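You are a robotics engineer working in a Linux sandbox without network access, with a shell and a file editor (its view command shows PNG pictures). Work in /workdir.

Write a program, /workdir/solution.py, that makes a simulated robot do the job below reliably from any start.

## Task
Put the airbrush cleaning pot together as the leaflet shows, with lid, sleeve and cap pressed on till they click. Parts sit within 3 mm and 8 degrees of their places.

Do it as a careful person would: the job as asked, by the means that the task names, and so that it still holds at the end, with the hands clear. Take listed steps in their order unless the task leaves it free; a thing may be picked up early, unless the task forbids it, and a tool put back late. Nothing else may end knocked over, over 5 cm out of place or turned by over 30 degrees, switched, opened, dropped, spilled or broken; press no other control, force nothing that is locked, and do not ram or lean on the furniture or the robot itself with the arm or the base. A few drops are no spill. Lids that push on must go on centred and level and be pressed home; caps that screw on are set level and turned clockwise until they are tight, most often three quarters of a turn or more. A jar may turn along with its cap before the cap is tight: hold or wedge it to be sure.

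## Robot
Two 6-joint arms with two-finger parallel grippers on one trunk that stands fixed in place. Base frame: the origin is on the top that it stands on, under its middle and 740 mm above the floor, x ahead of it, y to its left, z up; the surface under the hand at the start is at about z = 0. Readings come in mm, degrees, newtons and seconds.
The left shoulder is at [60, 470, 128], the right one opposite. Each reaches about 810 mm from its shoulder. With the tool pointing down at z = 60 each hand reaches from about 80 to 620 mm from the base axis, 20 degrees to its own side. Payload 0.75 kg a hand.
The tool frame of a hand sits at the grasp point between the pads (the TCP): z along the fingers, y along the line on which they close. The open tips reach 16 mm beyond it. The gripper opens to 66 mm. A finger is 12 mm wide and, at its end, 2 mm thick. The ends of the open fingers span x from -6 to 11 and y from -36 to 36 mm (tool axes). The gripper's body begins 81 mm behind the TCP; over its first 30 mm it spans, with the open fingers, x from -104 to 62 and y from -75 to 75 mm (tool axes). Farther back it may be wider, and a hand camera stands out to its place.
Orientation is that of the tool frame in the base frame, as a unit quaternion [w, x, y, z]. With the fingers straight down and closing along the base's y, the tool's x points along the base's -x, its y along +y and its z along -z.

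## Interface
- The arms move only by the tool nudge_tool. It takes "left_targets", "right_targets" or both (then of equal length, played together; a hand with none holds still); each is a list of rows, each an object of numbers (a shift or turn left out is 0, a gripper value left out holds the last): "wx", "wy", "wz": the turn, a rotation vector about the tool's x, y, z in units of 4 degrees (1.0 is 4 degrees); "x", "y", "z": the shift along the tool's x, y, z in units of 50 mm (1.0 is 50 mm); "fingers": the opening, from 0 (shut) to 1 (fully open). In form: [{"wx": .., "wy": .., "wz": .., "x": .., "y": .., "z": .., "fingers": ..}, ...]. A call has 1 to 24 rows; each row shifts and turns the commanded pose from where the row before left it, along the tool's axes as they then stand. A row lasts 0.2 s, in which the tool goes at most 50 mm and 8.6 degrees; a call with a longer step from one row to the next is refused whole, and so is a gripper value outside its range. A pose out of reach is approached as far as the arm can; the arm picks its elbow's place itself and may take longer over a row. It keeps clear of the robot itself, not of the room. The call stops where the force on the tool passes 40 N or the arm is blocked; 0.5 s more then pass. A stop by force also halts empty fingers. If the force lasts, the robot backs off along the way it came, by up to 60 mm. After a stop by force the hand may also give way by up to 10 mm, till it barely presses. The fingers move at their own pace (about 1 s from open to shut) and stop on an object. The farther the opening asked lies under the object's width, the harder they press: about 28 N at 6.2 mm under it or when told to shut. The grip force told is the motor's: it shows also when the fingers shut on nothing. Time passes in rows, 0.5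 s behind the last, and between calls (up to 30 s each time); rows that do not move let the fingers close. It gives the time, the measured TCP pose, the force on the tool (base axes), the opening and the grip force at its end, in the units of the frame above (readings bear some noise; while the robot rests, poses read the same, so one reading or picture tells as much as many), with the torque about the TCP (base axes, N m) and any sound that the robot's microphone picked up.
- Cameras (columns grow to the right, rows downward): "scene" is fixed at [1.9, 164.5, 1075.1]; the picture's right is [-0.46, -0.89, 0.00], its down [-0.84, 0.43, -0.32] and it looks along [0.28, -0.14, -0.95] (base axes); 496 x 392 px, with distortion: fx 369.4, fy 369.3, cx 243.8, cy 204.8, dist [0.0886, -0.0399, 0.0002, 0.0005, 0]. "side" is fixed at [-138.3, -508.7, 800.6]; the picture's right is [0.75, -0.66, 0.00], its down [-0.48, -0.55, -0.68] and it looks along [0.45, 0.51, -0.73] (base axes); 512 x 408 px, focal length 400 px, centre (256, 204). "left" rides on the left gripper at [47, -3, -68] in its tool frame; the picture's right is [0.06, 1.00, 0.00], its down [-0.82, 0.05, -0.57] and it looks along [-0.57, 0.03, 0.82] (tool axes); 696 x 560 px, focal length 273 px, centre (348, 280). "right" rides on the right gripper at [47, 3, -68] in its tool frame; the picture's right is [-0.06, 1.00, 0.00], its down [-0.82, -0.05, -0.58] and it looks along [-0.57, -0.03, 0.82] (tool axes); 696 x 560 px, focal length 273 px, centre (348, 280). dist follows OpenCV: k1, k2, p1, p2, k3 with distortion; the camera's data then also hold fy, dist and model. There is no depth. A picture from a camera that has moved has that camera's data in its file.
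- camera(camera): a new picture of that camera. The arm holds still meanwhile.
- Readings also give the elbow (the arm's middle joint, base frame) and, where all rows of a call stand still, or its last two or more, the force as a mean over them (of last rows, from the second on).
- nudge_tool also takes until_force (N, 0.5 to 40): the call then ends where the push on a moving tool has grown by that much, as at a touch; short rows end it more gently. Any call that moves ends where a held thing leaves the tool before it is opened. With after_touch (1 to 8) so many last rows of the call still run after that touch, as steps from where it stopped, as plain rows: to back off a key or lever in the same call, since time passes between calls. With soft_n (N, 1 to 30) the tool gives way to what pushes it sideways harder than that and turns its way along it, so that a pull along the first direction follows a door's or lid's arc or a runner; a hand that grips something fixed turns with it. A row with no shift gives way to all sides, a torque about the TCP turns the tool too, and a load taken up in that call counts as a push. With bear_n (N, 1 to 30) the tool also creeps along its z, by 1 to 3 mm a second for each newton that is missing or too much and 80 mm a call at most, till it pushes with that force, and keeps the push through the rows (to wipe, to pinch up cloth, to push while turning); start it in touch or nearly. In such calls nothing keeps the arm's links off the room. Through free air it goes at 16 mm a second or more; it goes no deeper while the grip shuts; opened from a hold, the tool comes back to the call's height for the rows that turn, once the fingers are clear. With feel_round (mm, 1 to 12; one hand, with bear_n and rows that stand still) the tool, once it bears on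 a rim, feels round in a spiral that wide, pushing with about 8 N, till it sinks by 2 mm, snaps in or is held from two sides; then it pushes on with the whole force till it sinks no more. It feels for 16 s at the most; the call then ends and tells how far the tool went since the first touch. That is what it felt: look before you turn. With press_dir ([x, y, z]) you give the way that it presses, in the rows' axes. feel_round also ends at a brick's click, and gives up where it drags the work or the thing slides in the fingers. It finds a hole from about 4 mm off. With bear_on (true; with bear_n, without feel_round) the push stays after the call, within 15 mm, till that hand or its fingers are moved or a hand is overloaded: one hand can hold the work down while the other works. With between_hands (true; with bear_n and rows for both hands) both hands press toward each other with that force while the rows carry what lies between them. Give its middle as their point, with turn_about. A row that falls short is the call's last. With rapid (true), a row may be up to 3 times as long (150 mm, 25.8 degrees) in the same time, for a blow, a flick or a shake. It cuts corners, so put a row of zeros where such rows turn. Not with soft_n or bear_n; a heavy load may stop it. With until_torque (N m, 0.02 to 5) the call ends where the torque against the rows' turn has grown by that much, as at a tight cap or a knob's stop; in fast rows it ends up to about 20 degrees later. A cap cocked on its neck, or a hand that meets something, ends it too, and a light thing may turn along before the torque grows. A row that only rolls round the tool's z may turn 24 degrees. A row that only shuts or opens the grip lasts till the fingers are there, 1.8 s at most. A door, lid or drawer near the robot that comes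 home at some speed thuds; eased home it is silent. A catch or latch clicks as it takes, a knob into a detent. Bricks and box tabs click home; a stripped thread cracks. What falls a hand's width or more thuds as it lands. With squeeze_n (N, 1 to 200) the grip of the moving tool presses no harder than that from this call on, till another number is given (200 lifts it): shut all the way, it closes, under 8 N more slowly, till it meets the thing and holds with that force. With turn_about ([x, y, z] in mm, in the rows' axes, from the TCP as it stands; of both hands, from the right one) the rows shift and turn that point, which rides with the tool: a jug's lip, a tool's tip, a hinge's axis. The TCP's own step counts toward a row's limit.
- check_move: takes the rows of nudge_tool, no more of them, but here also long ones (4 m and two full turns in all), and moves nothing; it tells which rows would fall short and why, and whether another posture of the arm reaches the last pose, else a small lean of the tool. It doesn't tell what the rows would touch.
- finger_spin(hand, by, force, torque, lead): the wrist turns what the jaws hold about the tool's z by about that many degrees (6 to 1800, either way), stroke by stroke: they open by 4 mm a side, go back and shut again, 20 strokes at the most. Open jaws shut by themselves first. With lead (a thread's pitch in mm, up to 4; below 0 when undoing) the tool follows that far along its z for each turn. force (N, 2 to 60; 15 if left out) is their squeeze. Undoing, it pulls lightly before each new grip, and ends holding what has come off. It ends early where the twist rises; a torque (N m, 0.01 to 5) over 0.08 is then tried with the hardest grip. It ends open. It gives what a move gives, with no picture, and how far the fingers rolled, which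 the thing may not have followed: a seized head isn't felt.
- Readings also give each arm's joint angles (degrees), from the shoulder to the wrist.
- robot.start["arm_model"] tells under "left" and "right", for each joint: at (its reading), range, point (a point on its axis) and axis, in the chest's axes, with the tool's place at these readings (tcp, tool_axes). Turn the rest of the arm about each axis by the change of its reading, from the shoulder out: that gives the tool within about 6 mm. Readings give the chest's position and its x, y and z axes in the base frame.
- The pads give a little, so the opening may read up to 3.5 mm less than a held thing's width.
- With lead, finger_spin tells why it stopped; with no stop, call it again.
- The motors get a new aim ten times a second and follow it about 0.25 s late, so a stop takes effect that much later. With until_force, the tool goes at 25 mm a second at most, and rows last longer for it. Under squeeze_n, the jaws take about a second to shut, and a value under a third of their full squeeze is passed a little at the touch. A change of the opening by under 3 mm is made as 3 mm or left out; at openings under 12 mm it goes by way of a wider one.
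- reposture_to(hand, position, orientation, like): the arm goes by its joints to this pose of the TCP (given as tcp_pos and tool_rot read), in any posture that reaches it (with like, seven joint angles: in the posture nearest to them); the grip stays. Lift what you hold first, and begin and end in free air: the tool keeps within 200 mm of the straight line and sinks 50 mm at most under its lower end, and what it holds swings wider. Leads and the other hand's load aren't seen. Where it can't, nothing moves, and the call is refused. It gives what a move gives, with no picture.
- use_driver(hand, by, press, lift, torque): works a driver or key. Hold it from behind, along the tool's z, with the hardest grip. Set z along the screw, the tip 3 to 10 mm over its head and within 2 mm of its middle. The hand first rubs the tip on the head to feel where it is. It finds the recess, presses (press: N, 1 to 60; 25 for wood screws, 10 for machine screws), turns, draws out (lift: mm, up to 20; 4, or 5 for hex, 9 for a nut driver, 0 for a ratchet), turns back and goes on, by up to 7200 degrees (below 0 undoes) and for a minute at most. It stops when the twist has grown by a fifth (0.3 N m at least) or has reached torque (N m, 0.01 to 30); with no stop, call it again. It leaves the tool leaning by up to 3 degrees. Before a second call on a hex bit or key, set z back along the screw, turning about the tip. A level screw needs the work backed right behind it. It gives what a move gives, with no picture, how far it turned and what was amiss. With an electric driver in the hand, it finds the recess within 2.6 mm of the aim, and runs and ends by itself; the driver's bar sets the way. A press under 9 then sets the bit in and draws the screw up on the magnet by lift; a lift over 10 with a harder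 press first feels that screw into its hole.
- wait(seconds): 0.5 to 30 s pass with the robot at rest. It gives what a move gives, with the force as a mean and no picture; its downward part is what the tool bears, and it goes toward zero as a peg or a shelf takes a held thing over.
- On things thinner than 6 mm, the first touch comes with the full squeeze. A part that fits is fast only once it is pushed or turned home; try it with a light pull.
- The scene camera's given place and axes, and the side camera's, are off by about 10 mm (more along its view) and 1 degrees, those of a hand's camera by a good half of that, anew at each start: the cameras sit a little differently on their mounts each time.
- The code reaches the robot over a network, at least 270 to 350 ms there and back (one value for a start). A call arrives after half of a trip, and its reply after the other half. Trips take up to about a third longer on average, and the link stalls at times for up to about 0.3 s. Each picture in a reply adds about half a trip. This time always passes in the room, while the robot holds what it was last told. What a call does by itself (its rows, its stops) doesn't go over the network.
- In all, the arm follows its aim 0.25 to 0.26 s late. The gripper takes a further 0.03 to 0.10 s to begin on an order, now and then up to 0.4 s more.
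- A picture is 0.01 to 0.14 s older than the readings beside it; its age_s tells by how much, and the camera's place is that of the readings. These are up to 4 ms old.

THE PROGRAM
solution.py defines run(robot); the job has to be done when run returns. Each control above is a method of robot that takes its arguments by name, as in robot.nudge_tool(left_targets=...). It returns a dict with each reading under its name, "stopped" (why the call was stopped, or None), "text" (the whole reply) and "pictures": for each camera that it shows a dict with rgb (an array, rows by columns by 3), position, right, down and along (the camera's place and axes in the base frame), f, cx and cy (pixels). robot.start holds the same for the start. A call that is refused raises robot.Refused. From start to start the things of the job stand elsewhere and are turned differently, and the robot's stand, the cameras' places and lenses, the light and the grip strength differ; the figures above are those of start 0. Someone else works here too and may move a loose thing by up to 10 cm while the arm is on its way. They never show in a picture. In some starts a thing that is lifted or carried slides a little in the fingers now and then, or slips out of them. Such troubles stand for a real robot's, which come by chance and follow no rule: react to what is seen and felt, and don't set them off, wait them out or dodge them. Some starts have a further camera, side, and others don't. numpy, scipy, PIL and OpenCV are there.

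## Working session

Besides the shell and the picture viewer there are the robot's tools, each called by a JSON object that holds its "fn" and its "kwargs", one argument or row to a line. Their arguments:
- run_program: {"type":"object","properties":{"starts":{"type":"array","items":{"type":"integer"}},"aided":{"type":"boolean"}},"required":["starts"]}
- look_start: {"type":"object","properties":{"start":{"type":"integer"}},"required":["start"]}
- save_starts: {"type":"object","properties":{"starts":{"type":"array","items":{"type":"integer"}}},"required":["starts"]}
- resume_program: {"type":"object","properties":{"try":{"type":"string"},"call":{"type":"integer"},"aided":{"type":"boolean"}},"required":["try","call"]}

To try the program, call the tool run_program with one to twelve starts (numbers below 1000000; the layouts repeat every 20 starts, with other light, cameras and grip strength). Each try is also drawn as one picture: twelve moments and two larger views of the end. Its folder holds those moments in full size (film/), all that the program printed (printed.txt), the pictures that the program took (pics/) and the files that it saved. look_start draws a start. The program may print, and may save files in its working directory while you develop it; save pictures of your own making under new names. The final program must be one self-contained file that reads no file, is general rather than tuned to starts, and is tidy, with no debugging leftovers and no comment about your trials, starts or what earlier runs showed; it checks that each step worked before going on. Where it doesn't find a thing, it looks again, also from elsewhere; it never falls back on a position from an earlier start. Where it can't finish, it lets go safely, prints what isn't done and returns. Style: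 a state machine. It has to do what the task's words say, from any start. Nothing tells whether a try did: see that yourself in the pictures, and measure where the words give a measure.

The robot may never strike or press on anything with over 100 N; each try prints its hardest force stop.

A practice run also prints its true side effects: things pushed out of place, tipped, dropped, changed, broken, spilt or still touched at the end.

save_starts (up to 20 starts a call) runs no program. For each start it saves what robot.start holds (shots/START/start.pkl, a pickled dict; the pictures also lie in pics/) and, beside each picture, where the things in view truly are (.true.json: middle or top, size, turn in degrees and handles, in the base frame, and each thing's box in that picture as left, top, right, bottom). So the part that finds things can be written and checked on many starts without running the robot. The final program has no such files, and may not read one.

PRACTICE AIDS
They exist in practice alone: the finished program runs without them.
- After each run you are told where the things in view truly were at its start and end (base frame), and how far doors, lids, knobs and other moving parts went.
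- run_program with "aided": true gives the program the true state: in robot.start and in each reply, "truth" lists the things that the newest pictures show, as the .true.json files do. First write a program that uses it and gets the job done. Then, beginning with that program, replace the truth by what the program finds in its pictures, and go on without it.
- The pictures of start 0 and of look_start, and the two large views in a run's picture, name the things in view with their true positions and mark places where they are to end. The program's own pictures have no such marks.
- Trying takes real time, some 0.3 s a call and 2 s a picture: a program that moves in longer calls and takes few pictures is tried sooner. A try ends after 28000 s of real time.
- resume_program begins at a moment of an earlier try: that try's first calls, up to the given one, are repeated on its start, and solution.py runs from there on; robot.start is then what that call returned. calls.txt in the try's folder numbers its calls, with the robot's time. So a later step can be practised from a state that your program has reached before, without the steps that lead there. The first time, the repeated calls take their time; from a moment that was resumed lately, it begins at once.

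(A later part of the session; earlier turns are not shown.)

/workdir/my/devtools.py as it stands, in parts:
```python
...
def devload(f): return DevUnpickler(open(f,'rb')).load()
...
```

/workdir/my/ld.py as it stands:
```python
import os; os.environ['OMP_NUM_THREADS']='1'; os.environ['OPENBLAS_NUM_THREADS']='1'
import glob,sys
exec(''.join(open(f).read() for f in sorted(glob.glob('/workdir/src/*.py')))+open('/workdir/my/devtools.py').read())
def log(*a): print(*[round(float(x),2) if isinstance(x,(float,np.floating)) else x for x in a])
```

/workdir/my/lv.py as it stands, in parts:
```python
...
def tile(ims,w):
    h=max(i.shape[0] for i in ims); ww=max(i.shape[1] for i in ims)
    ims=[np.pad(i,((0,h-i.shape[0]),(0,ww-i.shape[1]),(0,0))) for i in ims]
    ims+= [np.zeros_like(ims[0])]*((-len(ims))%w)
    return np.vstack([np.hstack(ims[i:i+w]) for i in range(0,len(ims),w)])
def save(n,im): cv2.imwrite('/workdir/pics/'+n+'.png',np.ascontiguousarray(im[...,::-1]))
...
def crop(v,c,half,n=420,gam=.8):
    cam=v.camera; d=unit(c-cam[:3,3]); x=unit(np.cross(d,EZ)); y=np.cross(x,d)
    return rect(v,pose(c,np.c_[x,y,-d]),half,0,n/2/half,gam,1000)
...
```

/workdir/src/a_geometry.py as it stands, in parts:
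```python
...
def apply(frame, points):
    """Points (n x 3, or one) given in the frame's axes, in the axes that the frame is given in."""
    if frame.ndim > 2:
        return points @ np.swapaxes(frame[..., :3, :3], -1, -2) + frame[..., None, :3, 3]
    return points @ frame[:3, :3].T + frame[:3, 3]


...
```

```bash
cd /workdir; cat src/h_planning.py
```

```text
# ---------------------------------------------------------------------------- planning

def hand_points(rig, opening):
    """Points on the hand in tool axes, and the room that each one needs round it."""
    cuts = finger_cuts(opening)
    fingers = np.concatenate([np.linspace(cuts[:, index], cuts[:, index + 1], count, endpoint=False)
                              for index, count in enumerate((7, 2, 2, 2))])
    fingers = np.concatenate([fingers, (fingers[..., :2, :] + fingers[..., 2:, :]) / 2], -2).reshape(-1, 3)
    camera = rig.mount()[:3, 3]
    boxes = [((-30, 20, 4), (-76, 76, 11), (-100, -74, 2)),
             ((-112, -30, 5), (-25, 25, 4), (-138, -92, 2)),
             ((camera[0] - 9, camera[0] + 9, 2), (camera[1] - 9, camera[1] + 9, 2), (camera[2] - 16, camera[2] + 2, 2)),
             ((20, 62, 3), (-12, 12, 2), (-111, -84, 2)),
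             ((-35, 35, 2), (-30, 30, 2), (-225, -115, 5))]
    points = np.vstack([fingers] + [list(itertools.product(*(np.linspace(*span) for span in box))) for box in boxes])
    return points, 1.2 + 0.055 * (FINGERTIPS[2] - points[:, 2])


def strain(chain, joints):
    """How awkward postures are: near a joint's end, stretched out, or with the wrist straight."""
    margin = np.minimum(joints - chain.low, chain.high - joints).min(-1)
    bend, wrist = joints[..., 2] - chain.crook, joints[..., 4]
    cost = (np.maximum(60 - bend, 0) / 18) ** 2 + (np.maximum(36 - wrist, 0) / 11) ** 2
    cost += (np.maximum(25 - margin, 0) / 12) ** 2 + (joints[..., 3] / 90) ** 2 + (joints[..., 5] / 200) ** 2
    return np.where((margin > 6) & (bend > 22) & (wrist > 14) & (np.abs(joints[..., 3]) < 135), cost, np.inf)


class Room:
    """All that the arms have to keep clear of."""

    MARGIN = 18.0
    BOARD_PEG = Round([(6, 0), (6, 11)])

    def __init__(self, board, arms):
        self.board, self.arms, self.places = board, arms, {}

    def other(self, arm):
        return self.arms[1 - self.arms.index(arm)]

    def others(self, *without):
        """The opaque parts, with their poses."""
        return [(part, place) for part, place in self.places.items() if part not in without + (JAR,)]

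    def move_pot(self, lid, joined):
        """Gives the lid a new pose, and takes along what is joined to it."""
        change = lid @ inverse(self.places[LID])
        for part in {JAR, LID, *joined}:
            self.places[part] = change @ self.places[part]

    def distance(self, points, arm, without=()):
        """About how far points are from the top, the leaflet, the trunk, the parts and the other arm."""
        local = apply(inverse(self.board.frame), points)
        distance = np.min([points[:, 2] - BOARD_Z * (self.board.beyond(points) < 10),
                           self.BOARD_PEG.distance(local - (-69, -130, 0)),
                           166 + 0.2 * points[:, 2] - local[:, 0],
                           np.hypot(points[:, 0], points[:, 1]) - 80], 0)
        for part, place in self.places.items():
            if part not in without:
                near = np.abs(points - apply(place, part.middle)).max(1) < part.radius + part.height / 2 + 40
                distance[near] = np.minimum(distance[near], part.distance(apply(inverse(place), points[near])))
        other = self.other(arm)
        elbow, wrist, tool = other.chain.links(other.joints)
        balls = [(apply(tool, EZ * -15), 55), (apply(tool, np.array([-15, 0, -100])), 115)]
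        for centre, radius in balls + [(centre, 65) for centre in np.linspace(wrist, elbow, 4)]:
            distance = np.minimum(distance, size(points - centre) - radius)
        return distance

    def clearance(self, arm, joints, opening, without=(), load=None):
        """The room to spare in each of these postures; load is a part with its pose in the hand."""
        points, room = hand_points(arm.rig, opening)
        if load:
            carried = apply(load[1], load[0].skin[::3])
            points, room = np.vstack([points, carried]), np.r_[room, np.full(len(carried), 6.0)]
        elbow, wrist, _ = arm.chain.links(joints, arm.rig.values[:13])
        points = np.concatenate([apply(arm.rig.tool(joints), points), np.linspace(wrist, elbow, 6, axis=1)], 1)
        distance = self.distance(points.reshape(-1, 3), arm, without).reshape(points.shape[:2])
        return (distance - np.r_[room, np.full(6, 50)]).min(1)

    def costs(self, arm, tools, opening, without=()):
        """How ill each pose suits the arm; infinite if it is out of reach or touches something."""
        joints = arm.rig.joints(tools)
        costs = strain(arm.chain, joints)
        corners = apply(tools, hand_points(arm.rig, opening)[0][::9])
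        costs[corners[..., 2].min(-1) < 1] = np.inf
        open_ = np.isfinite(costs)
        if open_.any():
            spare = self.clearance(arm, joints[open_], opening, without)
            costs[open_] += np.where(spare > 0, 1.5 / (1 + spare), np.inf)
        return costs

    def route(self, arm, target, load=None):
        """Joint readings that lead to a pose: straight if the way is free, else up, across and down."""
        rig, start = arm.rig, arm.tool
        best, best_spare = None, -np.inf
        for level in [0] + [max(start[2, 3], target[2, 3]) + rise for rise in (-40, 0, 25, 50, 80, 120)]:
            up, down = (rig.joints(shifted(end, np.linspace(0, max(level - end[2, 3], 0), 9)[:, None] * EZ))
                        for end in (start, target))
            across = self.level_way(rig, up[-1], down[-1])
            rising, crossing, sinking = (self.clearance(arm, leg, arm.opening, load=load) for leg in (up, across, down))
            wanted = np.full(len(across), self.MARGIN)
            for end, spare in ((start, rising[0]), (target, sinking[0])):
                away = np.array([np.dot(gap(tool, end), (1, 2)) for tool in rig.tool(across)])
                wanted = np.minimum(wanted, min(spare, self.MARGIN) + 0.15 * away)
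            spare = min((crossing - wanted).min(), *(leg.min() - min(leg[0], 2) for leg in (rising, sinking)))
            if spare > best_spare:
                best, best_spare = [*up[4::4], *across[::4], *down[::-4]], spare
            if spare > -1:
                break
        if best_spare < -12:
            raise Trouble(f"the {arm.side} arm has no free way")
        return [joints for joints, before in zip(best, [arm.joints] * 2 + best) if np.abs(joints - before).max() > 0.01]

    @staticmethod
    def level_way(rig, first, last):
        """Postures from one to another, by the joints, but without the sag that this gives the hand."""
        tools = rig.tool(np.linspace(first, last, 9))
        length = sum(max(np.array(gap(*pair)) / (33, 6.4)) for pair in zip(tools, tools[1:]))
        joints = np.linspace(first, last, 4 * int(length + 1) + 1)
        tools = rig.tool(joints)
        sag = np.maximum(np.linspace(tools[0, 2, 3], tools[-1, 2, 3], len(joints)) - tools[:, 2, 3], 0)
        joints[:, :3] = rig.joints(shifted(tools, sag[:, None] * EZ))[:, :3]
        return joints

    def viewpoint(self, arms, point, distance, lean=0.0, unlike=(), avoid=()):
        """An arm and a pose from which its camera shows a point well, from another side than the given views."""
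        azimuths, leans = np.meshgrid(np.arange(0, 360, 15), np.arange(-30, 60, 10))
        aimed = pose(point, hand_axes(azimuths.ravel(), leans.ravel()))
        options = []
        for arm, farther in itertools.product(arms, (0, 40)):
            tools = aimed @ pose((-8, 0, 68 - distance - farther))
            eyes = (tools @ arm.rig.mount())[:, :3, 3]
            costs = self.costs(arm, tools, OPEN + 24) + ((leans.ravel() - lean) / 20) ** 2 + farther / 30
            costs += np.abs(arm.rig.joints(tools) - arm.joints).max(1) / 150
            for view in unlike:
                costs += 5 * (unit(eyes - point) @ unit(view.camera[:3, 3] - point)) ** 2
            lines = np.linspace(point, eyes, 25, axis=1)[:, 4:]
            other = self.other(arm)
            for part, place in [*self.places.items(), (Hand(other.opening), other.tool)]:
                costs += 6 * (part.distance(apply(inverse(place), lines)).min(1) < 4) * (part not in avoid)
            options.append((costs.min(), arm, tools[costs.argmin()]))
        cost, arm, tool = min(options, key=lambda option: option[0])
        if np.isinf(cost):
            raise Trouble("no arm can look there")
        return arm, tool

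    def press_pose(self, part, top, opening):
        """An arm, a pose in which it presses on a point of a part, and the point of its tool that does so."""
        azimuths, leans = (grid.ravel() for grid in np.meshgrid(np.arange(0, 360, 10), (0, 8, -8, 15, -15, 22, -22, 30)))
        tips = FINGERTIPS + 4 * np.sign(leans)[:, None] * EX
        tools = pose(top, hand_axes(azimuths, leans)) @ pose(-tips)
        options = []
        for arm in self.arms:
            costs = self.costs(arm, tools, opening, (part, JAR, LID)) + self.costs(arm, shifted(tools, EZ * 25), OPEN)
            costs += (leans / 10) ** 2 + np.abs(arm.rig.joints(tools) - arm.joints).max(1) / 100
            options.append((costs.min(), arm, tools[costs.argmin()], tips[costs.argmin()]))
        cost, *choice = min(options, key=lambda option: option[0])
        if np.isinf(cost):
            raise Trouble(f"no arm can press on the {part.name}")
        return choice


class Handling:
    """How a part is held, and how it goes into its seat."""

    def __init__(self, base, seat, entry, clear, grip, width, squeeze, soft=False, press=None):
        """The part comes to sit at seat in its base's axes, meets it entry above that and is free from clear on.

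        The fingers take it by its axis at the height grip, where it is so wide.  A part that clicks is pressed
        at a height and with an opening of the fingers.
        """
        self.base, self.seat, self.entry, self.clear = base, np.array(seat, float), entry, clear
        self.grip, self.width, self.squeeze, self.soft, self.press = grip, width, squeeze, soft, press
        self.opening = width + 13

    def grasp(self, azimuth, lean, depth):
        """The tool's pose in the part's axes, with the fingertips that far past the axis."""
        return pose(EZ * self.grip, hand_axes(azimuth, lean)) @ pose(np.multiply.outer(depth, EZ) - FINGERTIPS)


STEPS = {LID: Handling(JAR, (0, 0, 80), 10, 10, 20.2, 30.8, 28, press=(LID_TOP, 0)),
         SLEEVE: Handling(LID, (HOLE_X, 0, LID_TOP - 9), 9, 9, 18, 18.8, 16, True, press=(27, 12)),
         REST: Handling(LID, (SOCKET_X, 0, LID_TOP), 14, 14, 31, 11.4, 28),
         FELT: Handling(LID, (0, 0, LID_TOP), 11, 11, 15, 24.2, 10, True),
         CAP: Handling(LID, (0, 0, LID_TOP), 11, 20, 14, 38.7, 24, press=(24, 0))}


class Plan:
    """The arm that takes a part from one pose to another, with its grasp and the tool's pose at the goal."""

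    LEANS = np.array([0, 10, 20, 28, 35, 42, 48, 54, 60, 66, -12, -25, -50, -58])
    DEPTHS = np.array([5, 2.5, 0.5, -1.5])

    def __init__(self, room, part, place, goals, extra=0.0, shunned=()):
        """Goals are poses of the part that would all do, each at its extra cost."""
        step, self.cost, self.arm = STEPS[part], np.inf, None
        azimuths = np.arange(0, 360, 180 if part is REST else 10)
        for arm, (index, lean) in itertools.product(room.arms, enumerate(self.LEANS)):
            for depth in self.DEPTHS:
                grasps = step.grasp(azimuths, lean, depth)
                picks = place @ grasps
                costs = (picks[:, 2, 1] / 0.12) ** 2 + (lean / 28) ** 2 + (lean < 0) + (5 - depth) / 3
                costs[(picks[:, 2, 2] > -0.6) | (costs > self.cost)] = np.inf
                for side, tool in shunned:
                    costs += 3 * (side == arm.side) * (size(turn_of(picks[:, :3, :3] @ tool[:3, :3].T)) < 25)
                useful = np.flatnonzero(np.isfinite(costs))
                if not len(useful):
                    break
                costs = costs[useful] + room.costs(arm, picks[useful], step.opening)
                if np.isinf(costs.min()):
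                    continue
                for grasp, cost in self.choices(part, grasps[useful], costs):
                    puts = goals @ grasp
                    total = cost + extra + room.costs(arm, puts, step.width + 10, (part,))
                    if total.min() < self.cost:
                        self.cost, self.arm, self.grasp, self.goal = total.min(), arm, grasp, goals[total.argmin()]
                break

    @staticmethod
    def choices(part, grasps, costs):
        """The grasps worth trying at the goal: for a round part one is as good there as another."""
        order = np.argsort(costs)[:12 if part.symmetry else 1]
        return [(grasps[index], costs[index]) for index in order if np.isfinite(costs[index])]
```

```bash
cd /workdir; cat src/i_job.py
```

```text
# ---------------------------------------------------------------------------- the job

# Places over the board's middle (x, y toward the arm's side, z), azimuth, lean and roll of the first pictures.
SURVEY = [(0, 230, 200, 40, -10, 0), (-20, 190, 145, -20, -22, 8), (40, 130, 150, 55, 15, -10),
          (-40, 70, 150, -35, 10, 0), (20, 10, 190, 0, 25, 12), (-10, -20, 160, 35, 40, 0), (30, 110, 200, 10, -12, -10)]
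PECKS = [(0, 0), (0, 0), (0.8, 0), (-0.8, 0), (0, 0.8), (0, -0.8), (1.2, 1.2), (-1.2, -1.2), (1.2, -1.2), (-1.2, 1.2)]
ON_JAR = (3, 3, 1.0, 0.6, 0.6, 3)


class Job:
    """The state machine: each state is a method that returns the next one."""

    def __init__(self, robot):
        self.link = Link(robot)
        self.arms = [Arm(self.link, side) for side in SIDES]
        self.room = self.part = self.plan = self.held = None
        self.done, self.clicks, self.presses = [], 0, 0

    # -- helpers

    def park(self, arm):
        way = 1 if arm.side == "left" else -1
        target = pose((260, 410 * way, 260), hand_axes(-20 * way))
        if gap(arm.tool, target)[0] < 30:
            return
        if self.room:
            self.move(arm, target)
        else:
            arm.line(shifted(arm.tool, EZ * max(0, 260 - arm.tool[2, 3])))
            arm.follow([arm.rig.joints(target)])

    def move(self, arm, target):
        load = (self.part, self.held) if self.held is not None and arm is self.plan.arm else None
        arm.follow(self.room.route(arm, target, load), 0.7 if load else 1.0, pause=2)

    def look_at(self, point, distance, arms=None, **wishes):
        arm, tool = self.room.viewpoint(arms or self.arms, point, distance, **wishes)
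        if arm.opening < OPEN - 4:
            arm.fingers(OPEN)
        self.move(arm, tool)
        return arm.look()

    def spot(self, part, views, spread=STANDING):
        """Updates a part's pose from the views.  False if they do not show it near its last place."""
        room, others = self.room, self.room.others(part)
        place, share = fit(part, room.places[part], views, spread, others)
        colour = colour_match(part, place, views, others)
        show("spot", part, place, views, others, share, colour, *gap(place, room.places[part]))  # DEV
        if not plausible(part, share - 0.05, colour):
            place = search(part, views, room.board, place[:3, 3], 130, others)
        if place is not None:
            room.places[part] = place
        return place is not None

    def shape(self):
        """The held part's shape in the grip."""
        step = STEPS[self.part]
        return Squashed(self.part, min(1, (self.plan.arm.opening + 0.7) / step.width)) if step.soft else self.part

    def check_hold(self, views, others):
        """Updates the held part's pose in the hand; the first view is that hand's own."""
        shape, tool = self.shape(), views[0].tool
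        spread = (1.5, 0.3, 1.5, 0.3, 4, 0.3) if self.part is REST else (1.5, 0.3, 1.5, 1, 4, 3)
        fits = [fit(shape, self.held, views, spread, others, tool, 5)]
        if fits[0][1] < 0.85:
            pivots = pose(FINGERTIPS, about(1, np.arange(-24, 25, 3))) @ pose(-FINGERTIPS)
            shifts = level_grid((0, 0), 9, 1.0, 0).reshape(-1, 3)[:, [0, 2, 1]] @ tool[:3, :3].T
            for place in Matcher(shape, views, others).best(tool @ pivots @ self.held, shifts)[:3]:
                fits.append(fit(shape, inverse(tool) @ place, views, spread, others, tool, 4))
        self.held, share = max(fits, key=lambda found: found[1])
        for view in views: show("held", shape, tool @ self.held, [view], others, [round(f[1], 2) for f in fits], deviation(self.grasp0 @ self.held), self.plan.arm.opening)  # DEV

    def check_base(self, view, extra=()):
        others = self.room.others(LID) + list(extra)
        place, share = fit(LID, self.room.places[LID], [view], ON_JAR, others)
        show("lid", LID, place, [view], others, share, deviation(inverse(self.room.places[LID]) @ place))  # DEV
        if share < 0.5:
            raise Trouble("the pot is not where it was")
        self.room.move_pot(place, self.done + [self.part] * (self.part in self.room.places))

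    def measure(self):
        """Looks with both hands at the held part and its seat.  The lid, which both see, ties the views together."""
        arm, room = self.plan.arm, self.room
        views = own, side = arm.look(), room.other(arm).look()
        side.screens = [(Hand(arm.opening), own.tool)]
        if self.part is LID:
            self.check_hold([own], room.others())
            lid, others = own.tool @ self.held, room.others()
        else:
            load = (self.shape(), own.tool @ self.held)
            self.check_base(own, [load])
            lid, others = room.places[LID], room.others(LID) + [load]
        seen, share = fit(LID, lid, [side], (4, 4, 3, 0.6, 0.6, 1.5), others, reach=12)
        show("side", LID, seen, [side], others, share, deviation(inverse(lid) @ seen))  # DEV
        side.correct(lid @ inverse(seen))
        if self.part is LID:
            before = room.places[JAR]
            room.places[JAR], share = fit(JAR, before, [side], (4, 4, 1.5, 0.4, 0.4, 1), others + [(LID, lid)])
            show("jar", JAR, room.places[JAR], [side], others + [(LID, lid)], share, deviation(inverse(before) @ room.places[JAR]))  # DEV
        else:
            self.check_hold(views, room.others())

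    def seats(self, part):
        """The poses in which the part would be in its place."""
        step = STEPS[part]
        base = self.room.places[step.base]
        if part is LID:
            return pose(base[:3, 3] + step.seat, about(2, np.array([-92.0])))
        return base @ pose(step.seat, about(2, np.arange(0, 360, part.symmetry or 10.0)))

    def seat(self):
        """The seat pose that is turned most nearly like the planned one."""
        step = STEPS[self.part]
        base = self.room.places[step.base]
        spin = heading((self.plan.goal @ self.plan.grasp @ self.held)[:3, 0]) - heading(base[:3, 0])
        if self.part is REST:
            spin = 180 * np.round(spin / 180)
        return base @ pose(step.seat, about(2, spin))

    def tool_for(self, place):
        """The tool pose that gives the held part this pose."""
        return place @ inverse(self.held)

    # -- states

    def survey(self):
        middle = Board([View(self.link.reply["pictures"]["scene"])]).middle
        views = []
        for arm in self.arms:
            self.park(arm)
        for arm, way in zip(self.arms, (1, -1)):
            own = []
            for x, y, z, azimuth, lean, roll in SURVEY:
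                place = np.array([middle[0] + x, middle[1] + way * y, z])
                axes = hand_axes(heading(place - arm.chain.shoulder) + way * azimuth, lean) @ about(0, way * roll)
                arm.follow([arm.rig.joints(pose(place, axes))], pause=2)
                own.append(arm.look())
            self.park(arm)
            arm.rig.fit_fingers(own)
            views += own
        Calibration([arm.rig for arm in self.arms], middle).begin(views)
        self.room = Room(Board(views), self.arms)
        board = self.room.board
        for part in (JAR, *STEPS):
            for chosen in (views, views[7:], views[-3:]):
                place = search(part, chosen, board, board.middle, board.HALF + 60, self.room.others(part))
                if place is not None:
                    self.room.places[part] = place
                    break
        return self.choose

    def choose(self):
        self.part = next((part for part in STEPS if part not in self.done), None)
        return self.approach if self.part else self.finish

    def approach(self):
        part, step, room = self.part, STEPS[self.part], self.room
        if part is LID:
            rim = apply(room.places[JAR], EZ * 70)
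            self.spot(JAR, [self.look_at(rim, 170, lean=10, avoid=(JAR,))])
        for arm in self.arms:
            self.park(arm)
        for _ in range(3):
            self.plan = plan = Plan(room, part, room.places[part], self.seats(part))
            if np.isinf(plan.cost):
                raise Trouble("no plan")
            arm, before = plan.arm, room.places[part]
            log("plan", part.name, arm.side, plan.cost, describe(arm, before @ plan.grasp), describe(arm, plan.goal @ plan.grasp))  # DEV
            self.park(self.room.other(arm))
            arm.fingers(OPEN)
            self.move(arm, shifted(before @ plan.grasp, EZ * 38))
            if not self.spot(part, [arm.look()]):
                raise Trouble("not found")
            if max(gap(before, room.places[part])) < 6:
                return self.pick
        raise Trouble("it keeps moving")

    def pick(self):
        part, step, arm = self.part, STEPS[self.part], self.plan.arm
        place = self.room.places[part]
        target = place @ self.plan.grasp
        arm.fingers(step.opening)
        arm.line(shifted(target, EZ * 14), 0.5)
        arm.settle(shifted(target, EZ * 14), within=(1.5, 1.5, 4))
        arm.line(shifted(target, EZ * 1.5), 0.3)
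        miss = arm.settle(target, within=(1.2, 1.2, 1.2))
        arm.fingers(0, step.squeeze)
        log("grip", miss, arm.opening, self.link.reply[arm.side + "_grip_force"], arm.force)  # DEV
        self.held = inverse(arm.tool) @ place
        if not part.symmetry:
            self.held = self.held @ pose(axes=about(2, heading(self.held[1, :3]) - 90))
        self.held[1, 3] -= apply(self.held, EZ * step.grip)[1]
        self.grasp0 = inverse(self.held)  # DEV
        del self.room.places[part]
        arm.line(shifted(arm.tool, EZ * 40), 0.4, pause=2)
        self.check_hold([arm.look()], self.room.others())
        return self.carry

    def carry(self):
        self.move(self.plan.arm, self.tool_for(shifted(self.seat(), EZ * (STEPS[self.part].clear + 24))))
        return self.aim

    def aim(self):
        part, step, arm = self.part, STEPS[self.part], self.plan.arm
        view = arm.look()
        self.check_hold([view], self.room.others())
        if part is not LID:
            self.check_base(view, [(self.shape(), view.tool @ self.held)])
        mouth = apply(self.seat(), EZ * (step.entry + 4))
        watcher, tool = self.room.viewpoint([self.room.other(arm)], mouth, 190 if part is LID else 150, 25, [view], (LID, JAR))
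        log("watch", describe(watcher, tool), size((tool @ watcher.rig.mount())[:3, 3] - mouth))  # DEV
        self.move(watcher, tool)
        arm.line(self.tool_for(shifted(self.seat(), EZ * (step.clear + 7))), 0.3, pause=2)
        self.measure()
        self.clicks = self.link.clicks
        return self.insert

    def insert(self):
        part, step, arm = self.part, STEPS[self.part], self.plan.arm
        for offset in PECKS:
            seat = shifted(self.seat(), np.r_[offset, 0])
            foot = self.held[:3, 3]
            where = lambda: deviation(inverse(self.seat()) @ arm.tool @ self.held)
            for height in dict.fromkeys((step.clear, step.entry)):
                arm.settle(self.tool_for(shifted(seat, EZ * (height + 2.5))), foot, (0.45, 0.45, 1.6), 10)
            before = where()
            arm.line(self.tool_for(shifted(seat, EZ * (step.entry - 5.5))), 0.1, pause=2)
            log("peck", offset, before, "->", where(), arm.force)  # DEV
            if where()[2] < step.entry - 2.7:
                arm.line(shifted(arm.tool, EZ * -where()[2]), 0.15)
                log("down", where(), arm.force)  # DEV
                arm.push(foot, (8, 12), lambda: where()[2] < 2)
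                log("in", where(), arm.force)  # DEV
                if where()[2] < 3:
                    return self.release
            arm.line(self.tool_for(shifted(seat, EZ * (step.entry + 7))), 0.2, pause=2)
            self.measure()
        raise Trouble("it does not go in")

    def release(self):
        part, step, arm = self.part, STEPS[self.part], self.plan.arm
        self.room.places[part] = self.seat()
        arm.fingers(step.width + 10)
        self.held = None
        arm.line(shifted(arm.tool @ pose(EZ * -22), EZ * 10), 0.5)
        return self.check

    def check(self):
        part, step, room = self.part, STEPS[self.part], self.room
        if step.press and self.link.clicks == self.clicks:
            arm, tool, _ = room.press_pose(part, apply(room.places[part], EZ * step.press[0]), step.press[1])
            self.park(self.room.other(arm))
            self.move(arm, shifted(tool, EZ * 40))
            arm.fingers(OPEN)
            view = arm.look()
        else:
            view = self.look_at(apply(room.places[part], part.middle), 150, [self.plan.arm], lean=10, avoid=(part,))
        if part is not LID:
            self.check_base(view)
        others = room.others(part)
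        place, share = fit(part, room.places[part], [view], ANY_WAY, others)
        show("check", part, place, [view], others, share, deviation(inverse(room.places[part]) @ place))  # DEV
        truth(self)  # DEV
        if part is LID:
            room.places[part] = fit(part, place, [view], ON_JAR, others)[0]
        if step.press and self.link.clicks == self.clicks:
            self.presses += 1
            if self.presses < 3:
                return self.press
        self.presses = 0
        self.done.append(part)
        return self.choose

    def press(self):
        part, room = self.part, self.room
        height, opening = STEPS[part].press
        arm, tool, tip = room.press_pose(part, apply(room.places[part], EZ * height), opening)
        log("press", arm.side, describe(arm, tool))  # DEV
        arm.fingers(opening, 10)
        self.move(arm, shifted(tool, EZ * 25))
        arm.line(shifted(tool, EZ * 14), 0.3)
        arm.settle(shifted(tool, EZ * 14), tip, (1, 1, 3))
        arm.line(shifted(tool, EZ * 4), 0.2)
        arm.settle(shifted(tool, EZ * 4), tip, (1, 1, 2))
        arm.line(shifted(tool, EZ * -1), 0.1)
        log("touch", apply(arm.tool, tip) - apply(tool, tip), arm.force)  # DEV
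        arm.push(tip, (12, 18, 24, 29, 34, 39, 44), lambda: self.link.clicks > self.clicks or arm.force[2] > 34)
        log("pressed", apply(arm.tool, tip) - apply(tool, tip), arm.force)  # DEV
        arm.line(shifted(tool, EZ * 30), 0.3)
        return self.check

    def finish(self):
        for arm in self.arms:
            self.park(arm)

    def recover(self):
        arm, part = self.plan.arm, self.part
        if self.held is None or arm.opening > STEPS[part].width * 0.5:
            return None
        last = arm.tool @ self.held if self.held is not None else self.room.places[part]
        self.held = None
        self.room.places.pop(part, None)
        arm.fingers(OPEN)
        arm.line(shifted(arm.tool, EZ * 60))
        spot = self.room.board.under(last[:3, 3])
        views = []
        for _ in range(3):
            views.append(self.look_at(spot, 220, [arm], unlike=views))
        place = search(part, views, self.room.board, spot, 200, self.room.others(part))
        if place is None:
            return None
        self.room.places[part] = place
        return self.approach

    def work(self, state):
        troubles = 0
        while state and troubles < 5:
            checkpoint(self, state)  # DEV
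            try:
                state = state()
            except Trouble as trouble:
                log("TROUBLE", trouble)  # DEV
                state, troubles = self.recover, troubles + 1


def run(robot):
    job = Job(robot)
    job.work(job.survey)
```

```bash
cd /workdir; cat my/patch.py; echo ------; cat my/devtools.py; echo ------; cat my/build.py; echo -----; cat my/lv.py; echo ----; cat my/r1.sh; cat my/sheet.py; cat my/big.py
```

```text
def run(robot):
    job, state = resumed(robot)
    job.aim()
    arm=job.plan.arm; step=STEPS[REST]
    where = lambda: deviation(inverse(job.seat()) @ arm.tool @ job.held)
    def at(x,y,z,tilt=(0,0,0)): return job.tool_for(job.seat()@pose((x,y,z),turn(np.array(tilt,float))))
    for trial in range(20):
        foot=job.held[:3,3]
        arm.line(at(0,0,23),.2); DEVS['trace']=[]
        left=arm.lower(at(0,0,9),foot)
        M=-np.array(DEVS['trace'])@job.seat()[:3,:3]+(0,0,9); k=np.argmax(M[:,2]<14.3) if M[:,2].min()<14.3 else len(M)-1
        log('IN ' if where()[2]<11.5 else 'out',len(M),*M[max(k-1,0):k+2],'end',where(),arm.force[2])
        if where()[2]<11.5 and trial<10: arm.lower(at(*where()[:2],0),foot,2); log('   bottom',where(),arm.force)
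        arm.line(at(*where()[:2],20),.15,pause=0)
        arm.line(at(0,0,32),.3,pause=2)
        L0=job.room.places[LID]; job.measure(); log('   pot moved',deviation(inverse(L0)@job.room.places[LID])[[0,1,5]],'held',deviation(job.grasp0@job.held)[[0,2,4]])
------


# ---- development tools
import pickle, os, time, io, sys, glob
np.set_printoptions(precision=2, suppress=True, linewidth=200)
DEVS=dict(n=0,ims=[],truth={},f=None,t=0,views=[])
def log(*a):
    if DEVS['f'] is None: DEVS['f']=open('log.txt','w')
    print(*[round(float(x),2) if isinstance(x,(float,np.floating)) else x for x in a],file=DEVS['f'],flush=True)
def called(control,args,reply):
    DEVS['n']+=1; DEVS['t']=reply.get('time',DEVS['t'])
    for t in reply.get('truth') or []: DEVS['truth'][t['name']]=t
    extra=[l for l in reply['text'].splitlines() if not l.startswith(('time','left_','right_','chest','stopped in','stops so far')) and 'joints allow a turn' not in l]
    if control!='camera' and (extra or reply['stopped']): log('      call',DEVS['n'],{k:v for k,v in args.items() if 'targets' not in k and k!='press_dir'},reply['stopped'],extra)
def deviation(T): return np.r_[T[:3,3],turn_of(T[:3,:3])]
def describe(a,T):
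    q=a.rig.joints(T); return 'lean%3.0f bend%3.0f q4%5.0f q5%4.0f q6%5.0f |'%(np.degrees(np.arccos(-T[2,2])),q[2]-11,q[3],q[4],q[5])
def truth(job):
    T=DEVS['truth']; j=np.array(T['glass jar']['centre']) if 'glass jar' in T else 0
    log('   TRUTH',*[f"{n.split()[-1]} {(np.array(T[n]['centre'])-j).tolist()} y{T[n]['yaw']} t{T[n]['tilt']};" for n in ('pot lid','rubber inlet sleeve','forked rest','felt filter','filter cap') if n in T and abs(np.array(T[n]['centre'])-j)[:2].max()<60],'jar',j)
def show(tag,part,place,views,others,*info,held=False,n=300):
    log('  ',len(DEVS['ims']),tag,part.name,*info)
    v=views[0]; P=v.tool@place if held else place
    px=v.pixels(apply(P,seen_outline(part,P,v,others)[0])); al=v.pixels(apply(P,part.skin))
    lo=np.clip(al.min(0),0,540)-25; sc=n/max((np.minimum(al.max(0),[696,560])+25-lo).max(),50); A=np.c_[np.eye(2)*sc,-lo*sc]
    im=cv2.warpAffine((255*(v.rgb/255)**.6).astype(np.uint8),A,(n,n),flags=cv2.INTER_CUBIC)
    for p in (px-lo)*sc: cv2.circle(im,tuple(int(x) for x in np.round(p)),1,(0,255,0),-1)
    im=np.ascontiguousarray(im[::-1,::-1]); cv2.putText(im,f"{len(DEVS['ims'])} {tag}",(3,14),0,.5,(255,0,255),2)
    DEVS['ims'].append(im); cv2.imwrite('o%03d.jpg'%(len(DEVS['ims'])-1),im[...,::-1])
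    devdump(dict(tag=tag,part=part,place=place,views=views,others=others,held=held),'v%03d.pkl'%(len(DEVS['ims'])-1))
class DevPickler(pickle.Pickler):
    def persistent_id(s,o):
        if isinstance(o,type) and globals().get(o.__name__) is o: return o.__name__
        if type(o) is Part: return o.name.upper()
        if o is DEVS.get('robot',s): return 'robot'
    def reducer_override(s,o):
        if isinstance(o,View): return (object.__new__,(View,),{k:v for k,v in vars(o).items() if k!='tones'})
        return NotImplemented
class DevUnpickler(pickle.Unpickler):
    def persistent_load(s,k): return DEVS.get('robot') if k=='robot' else globals()[k]
def devdump(o,f):
    with open(f,'wb') as h: DevPickler(h).dump(o)
def devload(f): return DevUnpickler(open(f,'rb')).load()
def checkpoint(job,state):
    log('==',state.__name__,job.part and job.part.name,'call',DEVS['n'],'t',DEVS['t'])
    r=job.link.reply; job.link.reply={k:v for k,v in r.items() if k not in ('pictures',)}
    devdump((job,state.__name__),'k%d.pkl'%DEVS['n']); job.link.reply=r
def resumed(robot):
    DEVS['robot']=robot
    for t in robot.start.get('truth') or []: DEVS['truth'][t['name']]=t
    if not RESUME or robot.start.get('time',1)==0:
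        job=Job(robot); return job,job.survey
    job,name=devload('/workdir/runs/%s/k%d.pkl'%RESUME); DEVS['n']=RESUME[1]
    return job,getattr(job,name)
def run(robot):
    job,state=resumed(robot)
    job.work(state)
------
"""build.py [final] | [TRY CALL] : concatenates src into solution.py"""
import sys,glob,re,os
os.chdir('/workdir')
s=''.join(open(f).read() for f in sorted(glob.glob('src/*.py')))
if sys.argv[1:2]==['final']:
    s=''.join(l for l in s.splitlines(True) if not l.rstrip().endswith('# DEV'))
else:
    r=(sys.argv[1],int(sys.argv[2])) if len(sys.argv)>2 else None
    k=s.index('def run(robot)')
    s=s+open('my/devtools.py').read()+'RESUME=%r\n'%(r,)
    if os.path.exists('my/patch.py'): s+=open('my/patch.py').read()
open('solution.py','w').write(s); compile(s,'solution.py','exec')
-----
exec(open('/workdir/my/ld.py').read())
def loadrun(d):
    L=pickle.load(open(d+'/log.pkl','rb')); st=L['start']; rigs={}
    for r in L['rigs']:
        g=Rig(st,r['side']); g.finger_mount=r['finger_mount']; g.values=r['values']; rigs[r['side']]=g
    V=[]
    for n,side,rgb,told,jit,op in L['views']:
        p=dict(st['pictures'][side]); p.update(rgb=rgb,position=told[:3,3],right=told[:3,0],down=told[:3,1],along=told[:3,2])
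        v=View(p,rigs[side],op); v.jitter=jit; v.name=n; V.append(v)
    return L,rigs,V
def tile(ims,w):
    h=max(i.shape[0] for i in ims); ww=max(i.shape[1] for i in ims)
    ims=[np.pad(i,((0,h-i.shape[0]),(0,ww-i.shape[1]),(0,0))) for i in ims]
    ims+= [np.zeros_like(ims[0])]*((-len(ims))%w)
    return np.vstack([np.hstack(ims[i:i+w]) for i in range(0,len(ims),w)])
def save(n,im): cv2.imwrite('/workdir/pics/'+n+'.png',np.ascontiguousarray(im[...,::-1]))
def rect(v,F,half,z=0,sc=8,gam=.55,grid=10):
    n=int(2*half*sc); g=(np.arange(n)+.5)/sc-half
    P=np.stack([*np.meshgrid(g,-g),np.full((n,n),z)],-1)
    im=sample(v.rgb,v.pixels(apply(F,P.reshape(-1,3))).reshape(n,n,2))
    im=(255*(im/255.)**gam).astype(np.uint8)
    for a in np.arange(-(half//grid)*grid,half,grid):
        for b in np.arange(-(half//grid)*grid,half,grid):
            cv2.drawMarker(im,(int((a+half)*sc),int((half-b)*sc)),(0,255,0) if a or b else (255,0,0),cv2.MARKER_CROSS,5)
    return im
def crop(v,c,half,n=420,gam=.8):
    cam=v.camera; d=unit(c-cam[:3,3]); x=unit(np.cross(d,EZ)); y=np.cross(x,d)
    return rect(v,pose(c,np.c_[x,y,-d]),half,0,n/2/half,gam,1000)
NAMES={'glass jar':JAR,'pot lid':LID,'rubber inlet sleeve':SLEEVE,'forked rest':REST,'felt filter':FELT,'filter cap':CAP}
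def log(*a): print(*a)
def overlay(v,part,place,others=(),n=330,held=False):
    if held: place=v.tool@place
    pts=seen_outline(part,place,v,others)[0]; px=v.pixels(apply(place,pts)); al=v.pixels(apply(place,part.skin))
    lo=np.maximum(al.min(0),0)-14; sc=n/(np.minimum(al.max(0),[696,560])+14-lo).max(); A=np.c_[np.eye(2)*sc,-lo*sc]
    im=cv2.warpAffine((255*(v.rgb/255)**.6).astype(np.uint8),A,(n,n),flags=cv2.INTER_CUBIC)
    for p in (px-lo)*sc: cv2.circle(im,tuple(np.round(p).astype(int)),1,(0,255,0),-1)
    return im[::-1,::-1]
----
python -c "
import sys,re
for l in sys.stdin: print(re.sub(r' +',' ',re.sub(r'-?\d+\.\d+',lambda m:'%.1f'%float(m.group()),l.rstrip())).replace('[ ','[').replace(' ]',']')[:${1:-200}])"
"""sheet.py RUN [first last] : montage of the overlays"""
import sys,glob,cv2,numpy as np
fs=sorted(glob.glob(f'/workdir/runs/{sys.argv[1]}/o*.jpg'))
if len(sys.argv)>2: fs=[f for f in fs if int(sys.argv[2])<=int(f[-7:-4])<=int(sys.argv[3])]
ims=[cv2.imread(f) for f in fs]; w=6; ims+=[ims[0]*0]*(-len(ims)%w)
cv2.imwrite('/workdir/pics/g1.png',np.vstack([np.hstack(ims[i:i+w]) for i in range(0,len(ims),w)]))
"""big.py RUN n n n : large overlays"""
exec(open('my/lv.py').read())
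ims=[]
for n in sys.argv[2:]:
    d=devload('runs/%s/v%03d.pkl'%(sys.argv[1],int(n))); ims.append(overlay(d['views'][0],d['part'],d['place'],d['others'],600,d['held']))
save('g1',tile(ims,min(3,len(ims))))
```

```bash
cd /workdir; grep -v "^ *[0-9]* \(lid\|side\|held\)" runs/015_start3/log.txt | sh my/r1.sh 220 | head -70; echo; grep -v "^ *[0-9]* \(lid\|side\|held\)" runs/020_start3/log.txt | sh my/r1.sh 220 | head -60
```

```text
watch lean 40 bend 80 q4 -3 q5 36 q6 6 | 157.5
== insert rest call 171 t 329.0
PLAIN [0.1 -0.3 15.3 -0.5 0.0 0.4] [-0.5 0.8 12.7 0.3 -0.6 0.0] [-0.5 0.8 8.4]
TILT [1. 1.] [-0.6 -1.2 18.2 -5.1 4.8 -0.6] [-0.6 -2.1 14.2 -5.6 4.6 0.2] [2.9 3.0 8.3 -4.6 5.2 0.0] [-10.6 9.5 1.5]
 then [2.5 3.3 2.6 0.0 0.3 0.1] [10.1 -9. -0.3]
PLAIN [-0. -0.3 16.3 0.3 -0.2 0.1] [-0.0 2.1 13.8 0.3 -0.9 0.6] [0.9 -2.1 8.2]
TILT [1. -1.] [-1.3 1.6 17.6 5.1 5.1 -0.6] [-2.2 0.8 14.4 4.9 4.9 -0.2] [2.5 1.0 14.2 5.1 4.2 0.7] [1.7 4. 12.3]
PLAIN [0.2 0.3 17.5 -0.1 -0.4 -0.2] [1.4 1.5 14.9 0.3 -0.7 0.2] [-0.2 2.6 8.1]
TILT [1. 1.] [-1.1 -1.8 16.9 -5.3 5.3 -0.2] [-0.3 -0.5 15.4 -5.2 4.5 0.2] [3.4 2.9 15.2 -4.7 4.2 0.0] [-8.5 9.3 6.6]
PLAIN [-0.1 -0.0 17.0 0.2 -0.2 0.4] [0.5 0.8 13.1 0.1 -0.7 0.3] [-4.4 4.5 5.]
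TILT [1. -1.] [-1.1 1.7 17.2 4.5 5.0 0.2] [-0.4 2.0 13.7 4.8 4.4 0.3] [0.4 1.7 13.7 5.2 4.5 0.9] [5.4 2.7 12.1]
PLAIN [0.3 0.1 16.9 -0.3 -0.4 -0.1] [0.5 0.9 14.6 0.3 -0.8 0.1] [1.4 2. 9.]
TILT [1. 1.] [-1.5 -1.9 16.2 -5.2 5.1 -0.6] [-0.8 -2.8 14.2 -5.0 4.8 0.1] [3.4 2.8 15.0 -4.3 4.4 -0.] [-10.2 8.7 2.5]
PLAIN [-0.4 0.1 16.6 -0.1 0.1 0.2] [2.0 1.5 14. 0.7 -0.7 0.2] [-1.5 0.7 7.4]
TILT [1. -1.] [-1.7 1.8 16.4 4.6 5.5 -0.1] [-0.6 2.9 14.1 5. 4.4 0.2] [1.5 2.9 14.1 5.5 4.5 1.0] [8.6 0.7 13.]
PLAIN [-0.3 -0.2 17.0 -0.0 -0.3 -0.1] [1.9 2.3 14.0 0.4 -0.9 0.2] [4.8 -0.1 8.9]
TILT [1. 1.] [-1.9 -1.9 16.4 -5.1 5.2 -0.5] [-1.0 -2.0 12.7 -5.0 5.0 -0.2] [2.1 4.2 11.2 -4.9 5.1 0.1] [-10.1 9.4 -1.1]
 then [1.5 4.1 3.7 0.0 0.2 0.6] [11.1 -8.5 -1.3]
PLAIN [-0.8 -0.0 16.1 -0.0 0.4 0.6] [1.1 0.7 13.3 0.1 -0.6 0.1] [-1.4 -0.2 6.4]
TILT [1. -1.] [-1.1 1.2 17.8 4.7 5.1 -0.1] [-1.7 1.6 13.8 5.0 4.6 -0.1] [0.2 2.9 13.9 5.1 4.6 1.1] [6.6 0.9 12.7]

watch lean 40 bend 80 q4 -3 q5 36 q6 6 | 157.5
out 5 [1.3 1.6 24.0] [1.1 1.3 23.5] end [1.1 1.3 23.5 0.1 -0.4 0.3] 0.6
 pot moved [-0. 0.1 -0.0] held [-0.5 -0.4 0.8]
out 14 [-0.0 0.1 15.1] [0.2 -0.3 14.1] [0.5 -0.3 14.0] end [0.5 -0.3 13.9 0.1 -0.3 0.3] 5.2
 pot moved [0.1 -0.2 0.0] held [-0.5 -0.4 0.9]
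out 15 [0.2 -0.4 14.6] [-0.0 0.0 13.9] [0.1 0.0 14.0] end [0.4 0.1 13.9 -0.2 -0.3 -0.0] 5.5
 pot moved [0.0 0.0 0.1] held [-0.3 -0.1 0.8]
out 10 [0.0 1.2 14.8] [0.0 1.1 14.2] [0.3 1.0 14.1] end [0.3 0.9 14.1 0.0 -0.3 0.3] 3.9
 pot moved [0.1 0.0 -0.1] held [-0.3 -0.2 0.8]
out 14 [0.4 -0.5 14.3] [0.5 -0.4 14.2] [0.5 -0.4 14.2] end [0.5 -0.4 14.2 -0.2 -0.3 0.1] 6.3
 pot moved [-0.2 0.2 0.0] held [-0.3 -0.1 0.7]
out 13 [0.5 -0.1 14.8] [0.6 -0.2 14.2] [0.9 -0.1 14.2] end [1.0 -0.1 14.1 -0.2 -0.6 0.1] 6.7
 pot moved [0.5 0.0 0.0] held [-0.2 -0.2 0.6]
out 14 [0.5 -0.6 14.3] [0.6 -0.6 14.2] [0.7 -0.6 14.3] end [1.5 0.3 14.3 -0.2 -0.6 0.3] 9.4
 pot moved [-0.1 -0.1 -0.0] held [-0.4 -0.2 0.6]
out 7 [0.8 -0.2 15.7] [0.9 -0.1 15.7] end [0.9 -0.1 15.7 0.1 -0.1 -0.3] 2.4
 pot moved [-0.1 0.1 -0.0] held [-0.5 -0.3 1.0]
out 15 [0.3 -0.9 15.1] [0.5 -0.5 13.9] [0.9 -0.3 13.9] end [0.9 -0.2 13.9 0.1 -0.5 0.0] 5.9
 pot moved [0.2 0.1 0.1] held [-0.3 -0.2 0.7]
out 16 [0.3 0.2 16.6] [-0.6 0.3 14.2] [-0.4 0.4 13.9] end [-0. 0.7 13.8 0.0 -0.1 0.2] 6.0
 pot moved [0.4 -0.0 -0.3] held [-0.3 -0.2 0.7]
out 14 [-0.1 -1.8 15.8] [-1.1 -0.3 13.2] [-1.1 -0.0 13.0] end [-0.3 1.4 13.0 0.1 -0.1 0.0] 5.7
 pot moved [0.5 1.1 -1.4] held [-0.3 -0.2 0.7]
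out 19 [-0.7 -0.4 14.8] [-0.3 0.1 13.8] [-0.2 0.2 13.8] end [0.1 0.8 13.5 0.1 -0.1 0.1] 7.8
 pot moved [0.7 0.6 -0.9] held [-0.4 -0.2 0.7]
out 16 [-0.5 1.1 15.4] [0.6 1.1 14.2] [0.8 0.8 14.1] end [1.0 0.8 14.1 -0.3 -0.5 0.3] 9.1
 pot moved [-0.0 -0.1 -0.1] held [-0.1 -0.2 0.6]
out 9 [-0.8 1.4 19.3] [-0.3 1.4 19.4] end [-0.3 1.4 19.4 0.3 -0.1 -0.1] 3.5
 pot moved [0.1 0.3 0.1] held [-0.3 -0.2 0.7]
out 17 [-0.4 -1.2 14.7] [-0.6 -1.1 14.1] [-0.3 -0.8 14.0] end [-0.2 -0.6 14.0 0.0 -0.1 -0.0] 5.1
 pot moved [0.2 0.2 -0.4] held [-0.4 -0.3 0.9]
out 16 [-0.8 -0.2 14.6] [-0.7 -0.1 14.2] [-0.8 -0.1 13.7] end [-0.1 0.5 13.2 0.0 -0.4 0.1] 3.5
 pot moved [0.3 0.2 -0.3] held [-0.5 -0.1 1.0]
out 12 [0.2 0.8 15.5] [-0.1 0.1 14.2] [-0. 0.2 14.2] end [0.1 0.5 14.2 0.1 -0.2 -0.1] 4.5
 pot moved [0.3 0.2 -0.2] held [-0.5 -0.1 0.9]
out 15 [-0.1 -0.9 15.3] [-0.1 -0.7 13.9] [-0.1 -0.2 13.8] end [-0.3 0.7 13.7 -0.1 -0.2 0.3] 7.4
 pot moved [0.2 0.2 -0.3] held [-0.5 -0.2 1.0]
out 10 [0.1 -0.8 14.9] [0.2 -0.8 14.3] [0.8 -0.6 14.2] end [1.3 -0.4 14.3 -0.3 -0.1 -0.4] 3.8
 pot moved [0.1 -0.1 -0.0] held [-0.5 -0.2 0.9]
out 8 [0.4 -0.6 17.4] [0.5 -0.5 17.2] end [0.5 -0.5 17.2 -0.1 0.1 -0.1] 3.8
 pot moved [0.1 0.2 0.] held [-0.7 -0.3 1.3]
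```

```bash
cd /workdir; ls runs/020_start3 | head -20; ls runs/020_start3/pics | tail; python - <<'E'
import json,glob
f=sorted(glob.glob('shots/3/pics/*.true.json'))
print(f)
print(json.dumps(json.load(open(f[0])))[:3000])
E
```

```text
calls.txt
film
film.png
log.txt
o000.jpg
o001.jpg
o002.jpg
o003.jpg
o004.jpg
o005.jpg
o006.jpg
o007.jpg
o008.jpg
o009.jpg
o010.jpg
o011.jpg
o012.jpg
o013.jpg
o014.jpg
o015.jpg
533_right.json
533_right.png
547_left.json
547_left.png
548_right.json
548_right.png
559_left.json
559_left.png
560_right.json
560_right.png
['shots/3/pics/000_left.true.json', 'shots/3/pics/000_right.true.json', 'shots/3/pics/000_scene.true.json', 'shots/3/pics/000_side.true.json']
{"time_s": 0.0, "things": [{"name": "glass jar", "centre": [348.0, 13.0, 57.0], "size": [88.0, 88.0, 90.0], "yaw": 26.0, "tilt": 0, "foot_top_z": [12.0, 102.0], "box": [160, 73, 298, 208]}, {"name": "forked rest", "centre": [203.0, 286.0, 18.0], "size": [12.0, 26.0, 72.0], "yaw": -164.0, "tilt": 90, "foot_top_z": [12.0, 24.0]}, {"name": "felt filter", "centre": [235.0, 170.0, 22.0], "size": [24.0, 24.0, 20.0], "yaw": 29.0, "tilt": 0, "foot_top_z": [12.0, 32.0]}, {"name": "pot lid", "centre": [208.0, 78.0, 26.0], "size": [97.0, 97.0, 28.0], "yaw": 76.0, "tilt": 0, "foot_top_z": [12.0, 40.0], "box": [304, 0, 336, 4]}, {"name": "rubber inlet sleeve", "centre": [220.0, -265.0, 21.0], "size": [19.0, 18.0, 27.0], "yaw": -89.0, "tilt": 90, "foot_top_z": [12.0, 30.0]}, {"name": "filter cap", "centre": [325.0, -162.0, 24.0], "size": [39.0, 39.0, 24.0], "yaw": -45.0, "tilt": 0, "foot_top_z": [12.0, 36.0], "box": [0, 63, 74, 121]}, {"name": "cleaning pot leaflet", "centre": [528.0, -12.0, 133.0], "size": [420.0, 193.0, 265.0], "yaw": -90.0, "tilt": 0, "foot_top_z": [0.0, 265.0], "box": [0, 202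, 463, 533]}, {"name": "work board", "centre": [255.0, 27.0, 12.0], "size": [680.0, 290.0, 24.0], "yaw": -88.0, "tilt": 0, "foot_top_z": [0.0, 24.0], "box": [0, 0, 659, 182]}]}
```

```bash
cd /workdir; grep "held\|side\|lid" runs/020_start3/log.txt | sed -n 1,14p | sh my/r1.sh; cat > my/h1.py <<'E'
exec(open('my/lv.py').read())
ims=[]
for n in (4,5):
    d=devload('runs/020_start3/v%03d.pkl'%n)
    v=d['views'][0]; P=d['place']
    c=apply(P,np.array([0,0,-3.]))
    ims.append(crop(v,c,22,700,.6))
save('g1',tile(ims,2))
E
python my/h1.py
```

```text
 0 held rest [np.float64(0.9)] [-0.1 0.4 -0.9 0.5 0.1 0.9] 10.8
 1 lid lid 0.9 [0.1 -0. -0.1 0.0 -0. -0.1]
 2 lid lid 0.9 [-0.1 0.2 0.3 0.0 -0. -0.0]
 3 side lid 1.0 [0.3 0.2 -0. -0.0 -0.1 0.0]
 4 held rest [np.float64(0.9)] [-0.7 0.4 -0.9 0.5 0.5 0.9] 10.8
 5 held rest [np.float64(0.9)] [-0.7 0.4 -0.9 0.5 0.5 0.9] 10.8
 6 lid lid 0.9 [-0. 0.1 -0.1 0.0 0.0 -0.0]
 7 side lid 1.0 [0.2 0.3 0.2 -0.0 -0.1 0.1]
 8 held rest [np.float64(0.9)] [-0.5 0.4 -0.4 0.6 0.8 0.9] 10.8
 9 held rest [np.float64(0.9)] [-0.5 0.4 -0.4 0.6 0.8 0.9] 10.8
 pot moved [-0. 0.1 -0.0] held [-0.5 -0.4 0.8]
 10 lid lid 0.9 [0.1 -0.2 0.1 -0.0 0.0 0.0]
 11 side lid 1.0 [0.2 0.4 -0.0 0.0 -0.1 0.0]
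 12 held rest [np.float64(0.9)] [-0.5 0.4 -0.4 0.6 0.9 1.0] 10.8
```

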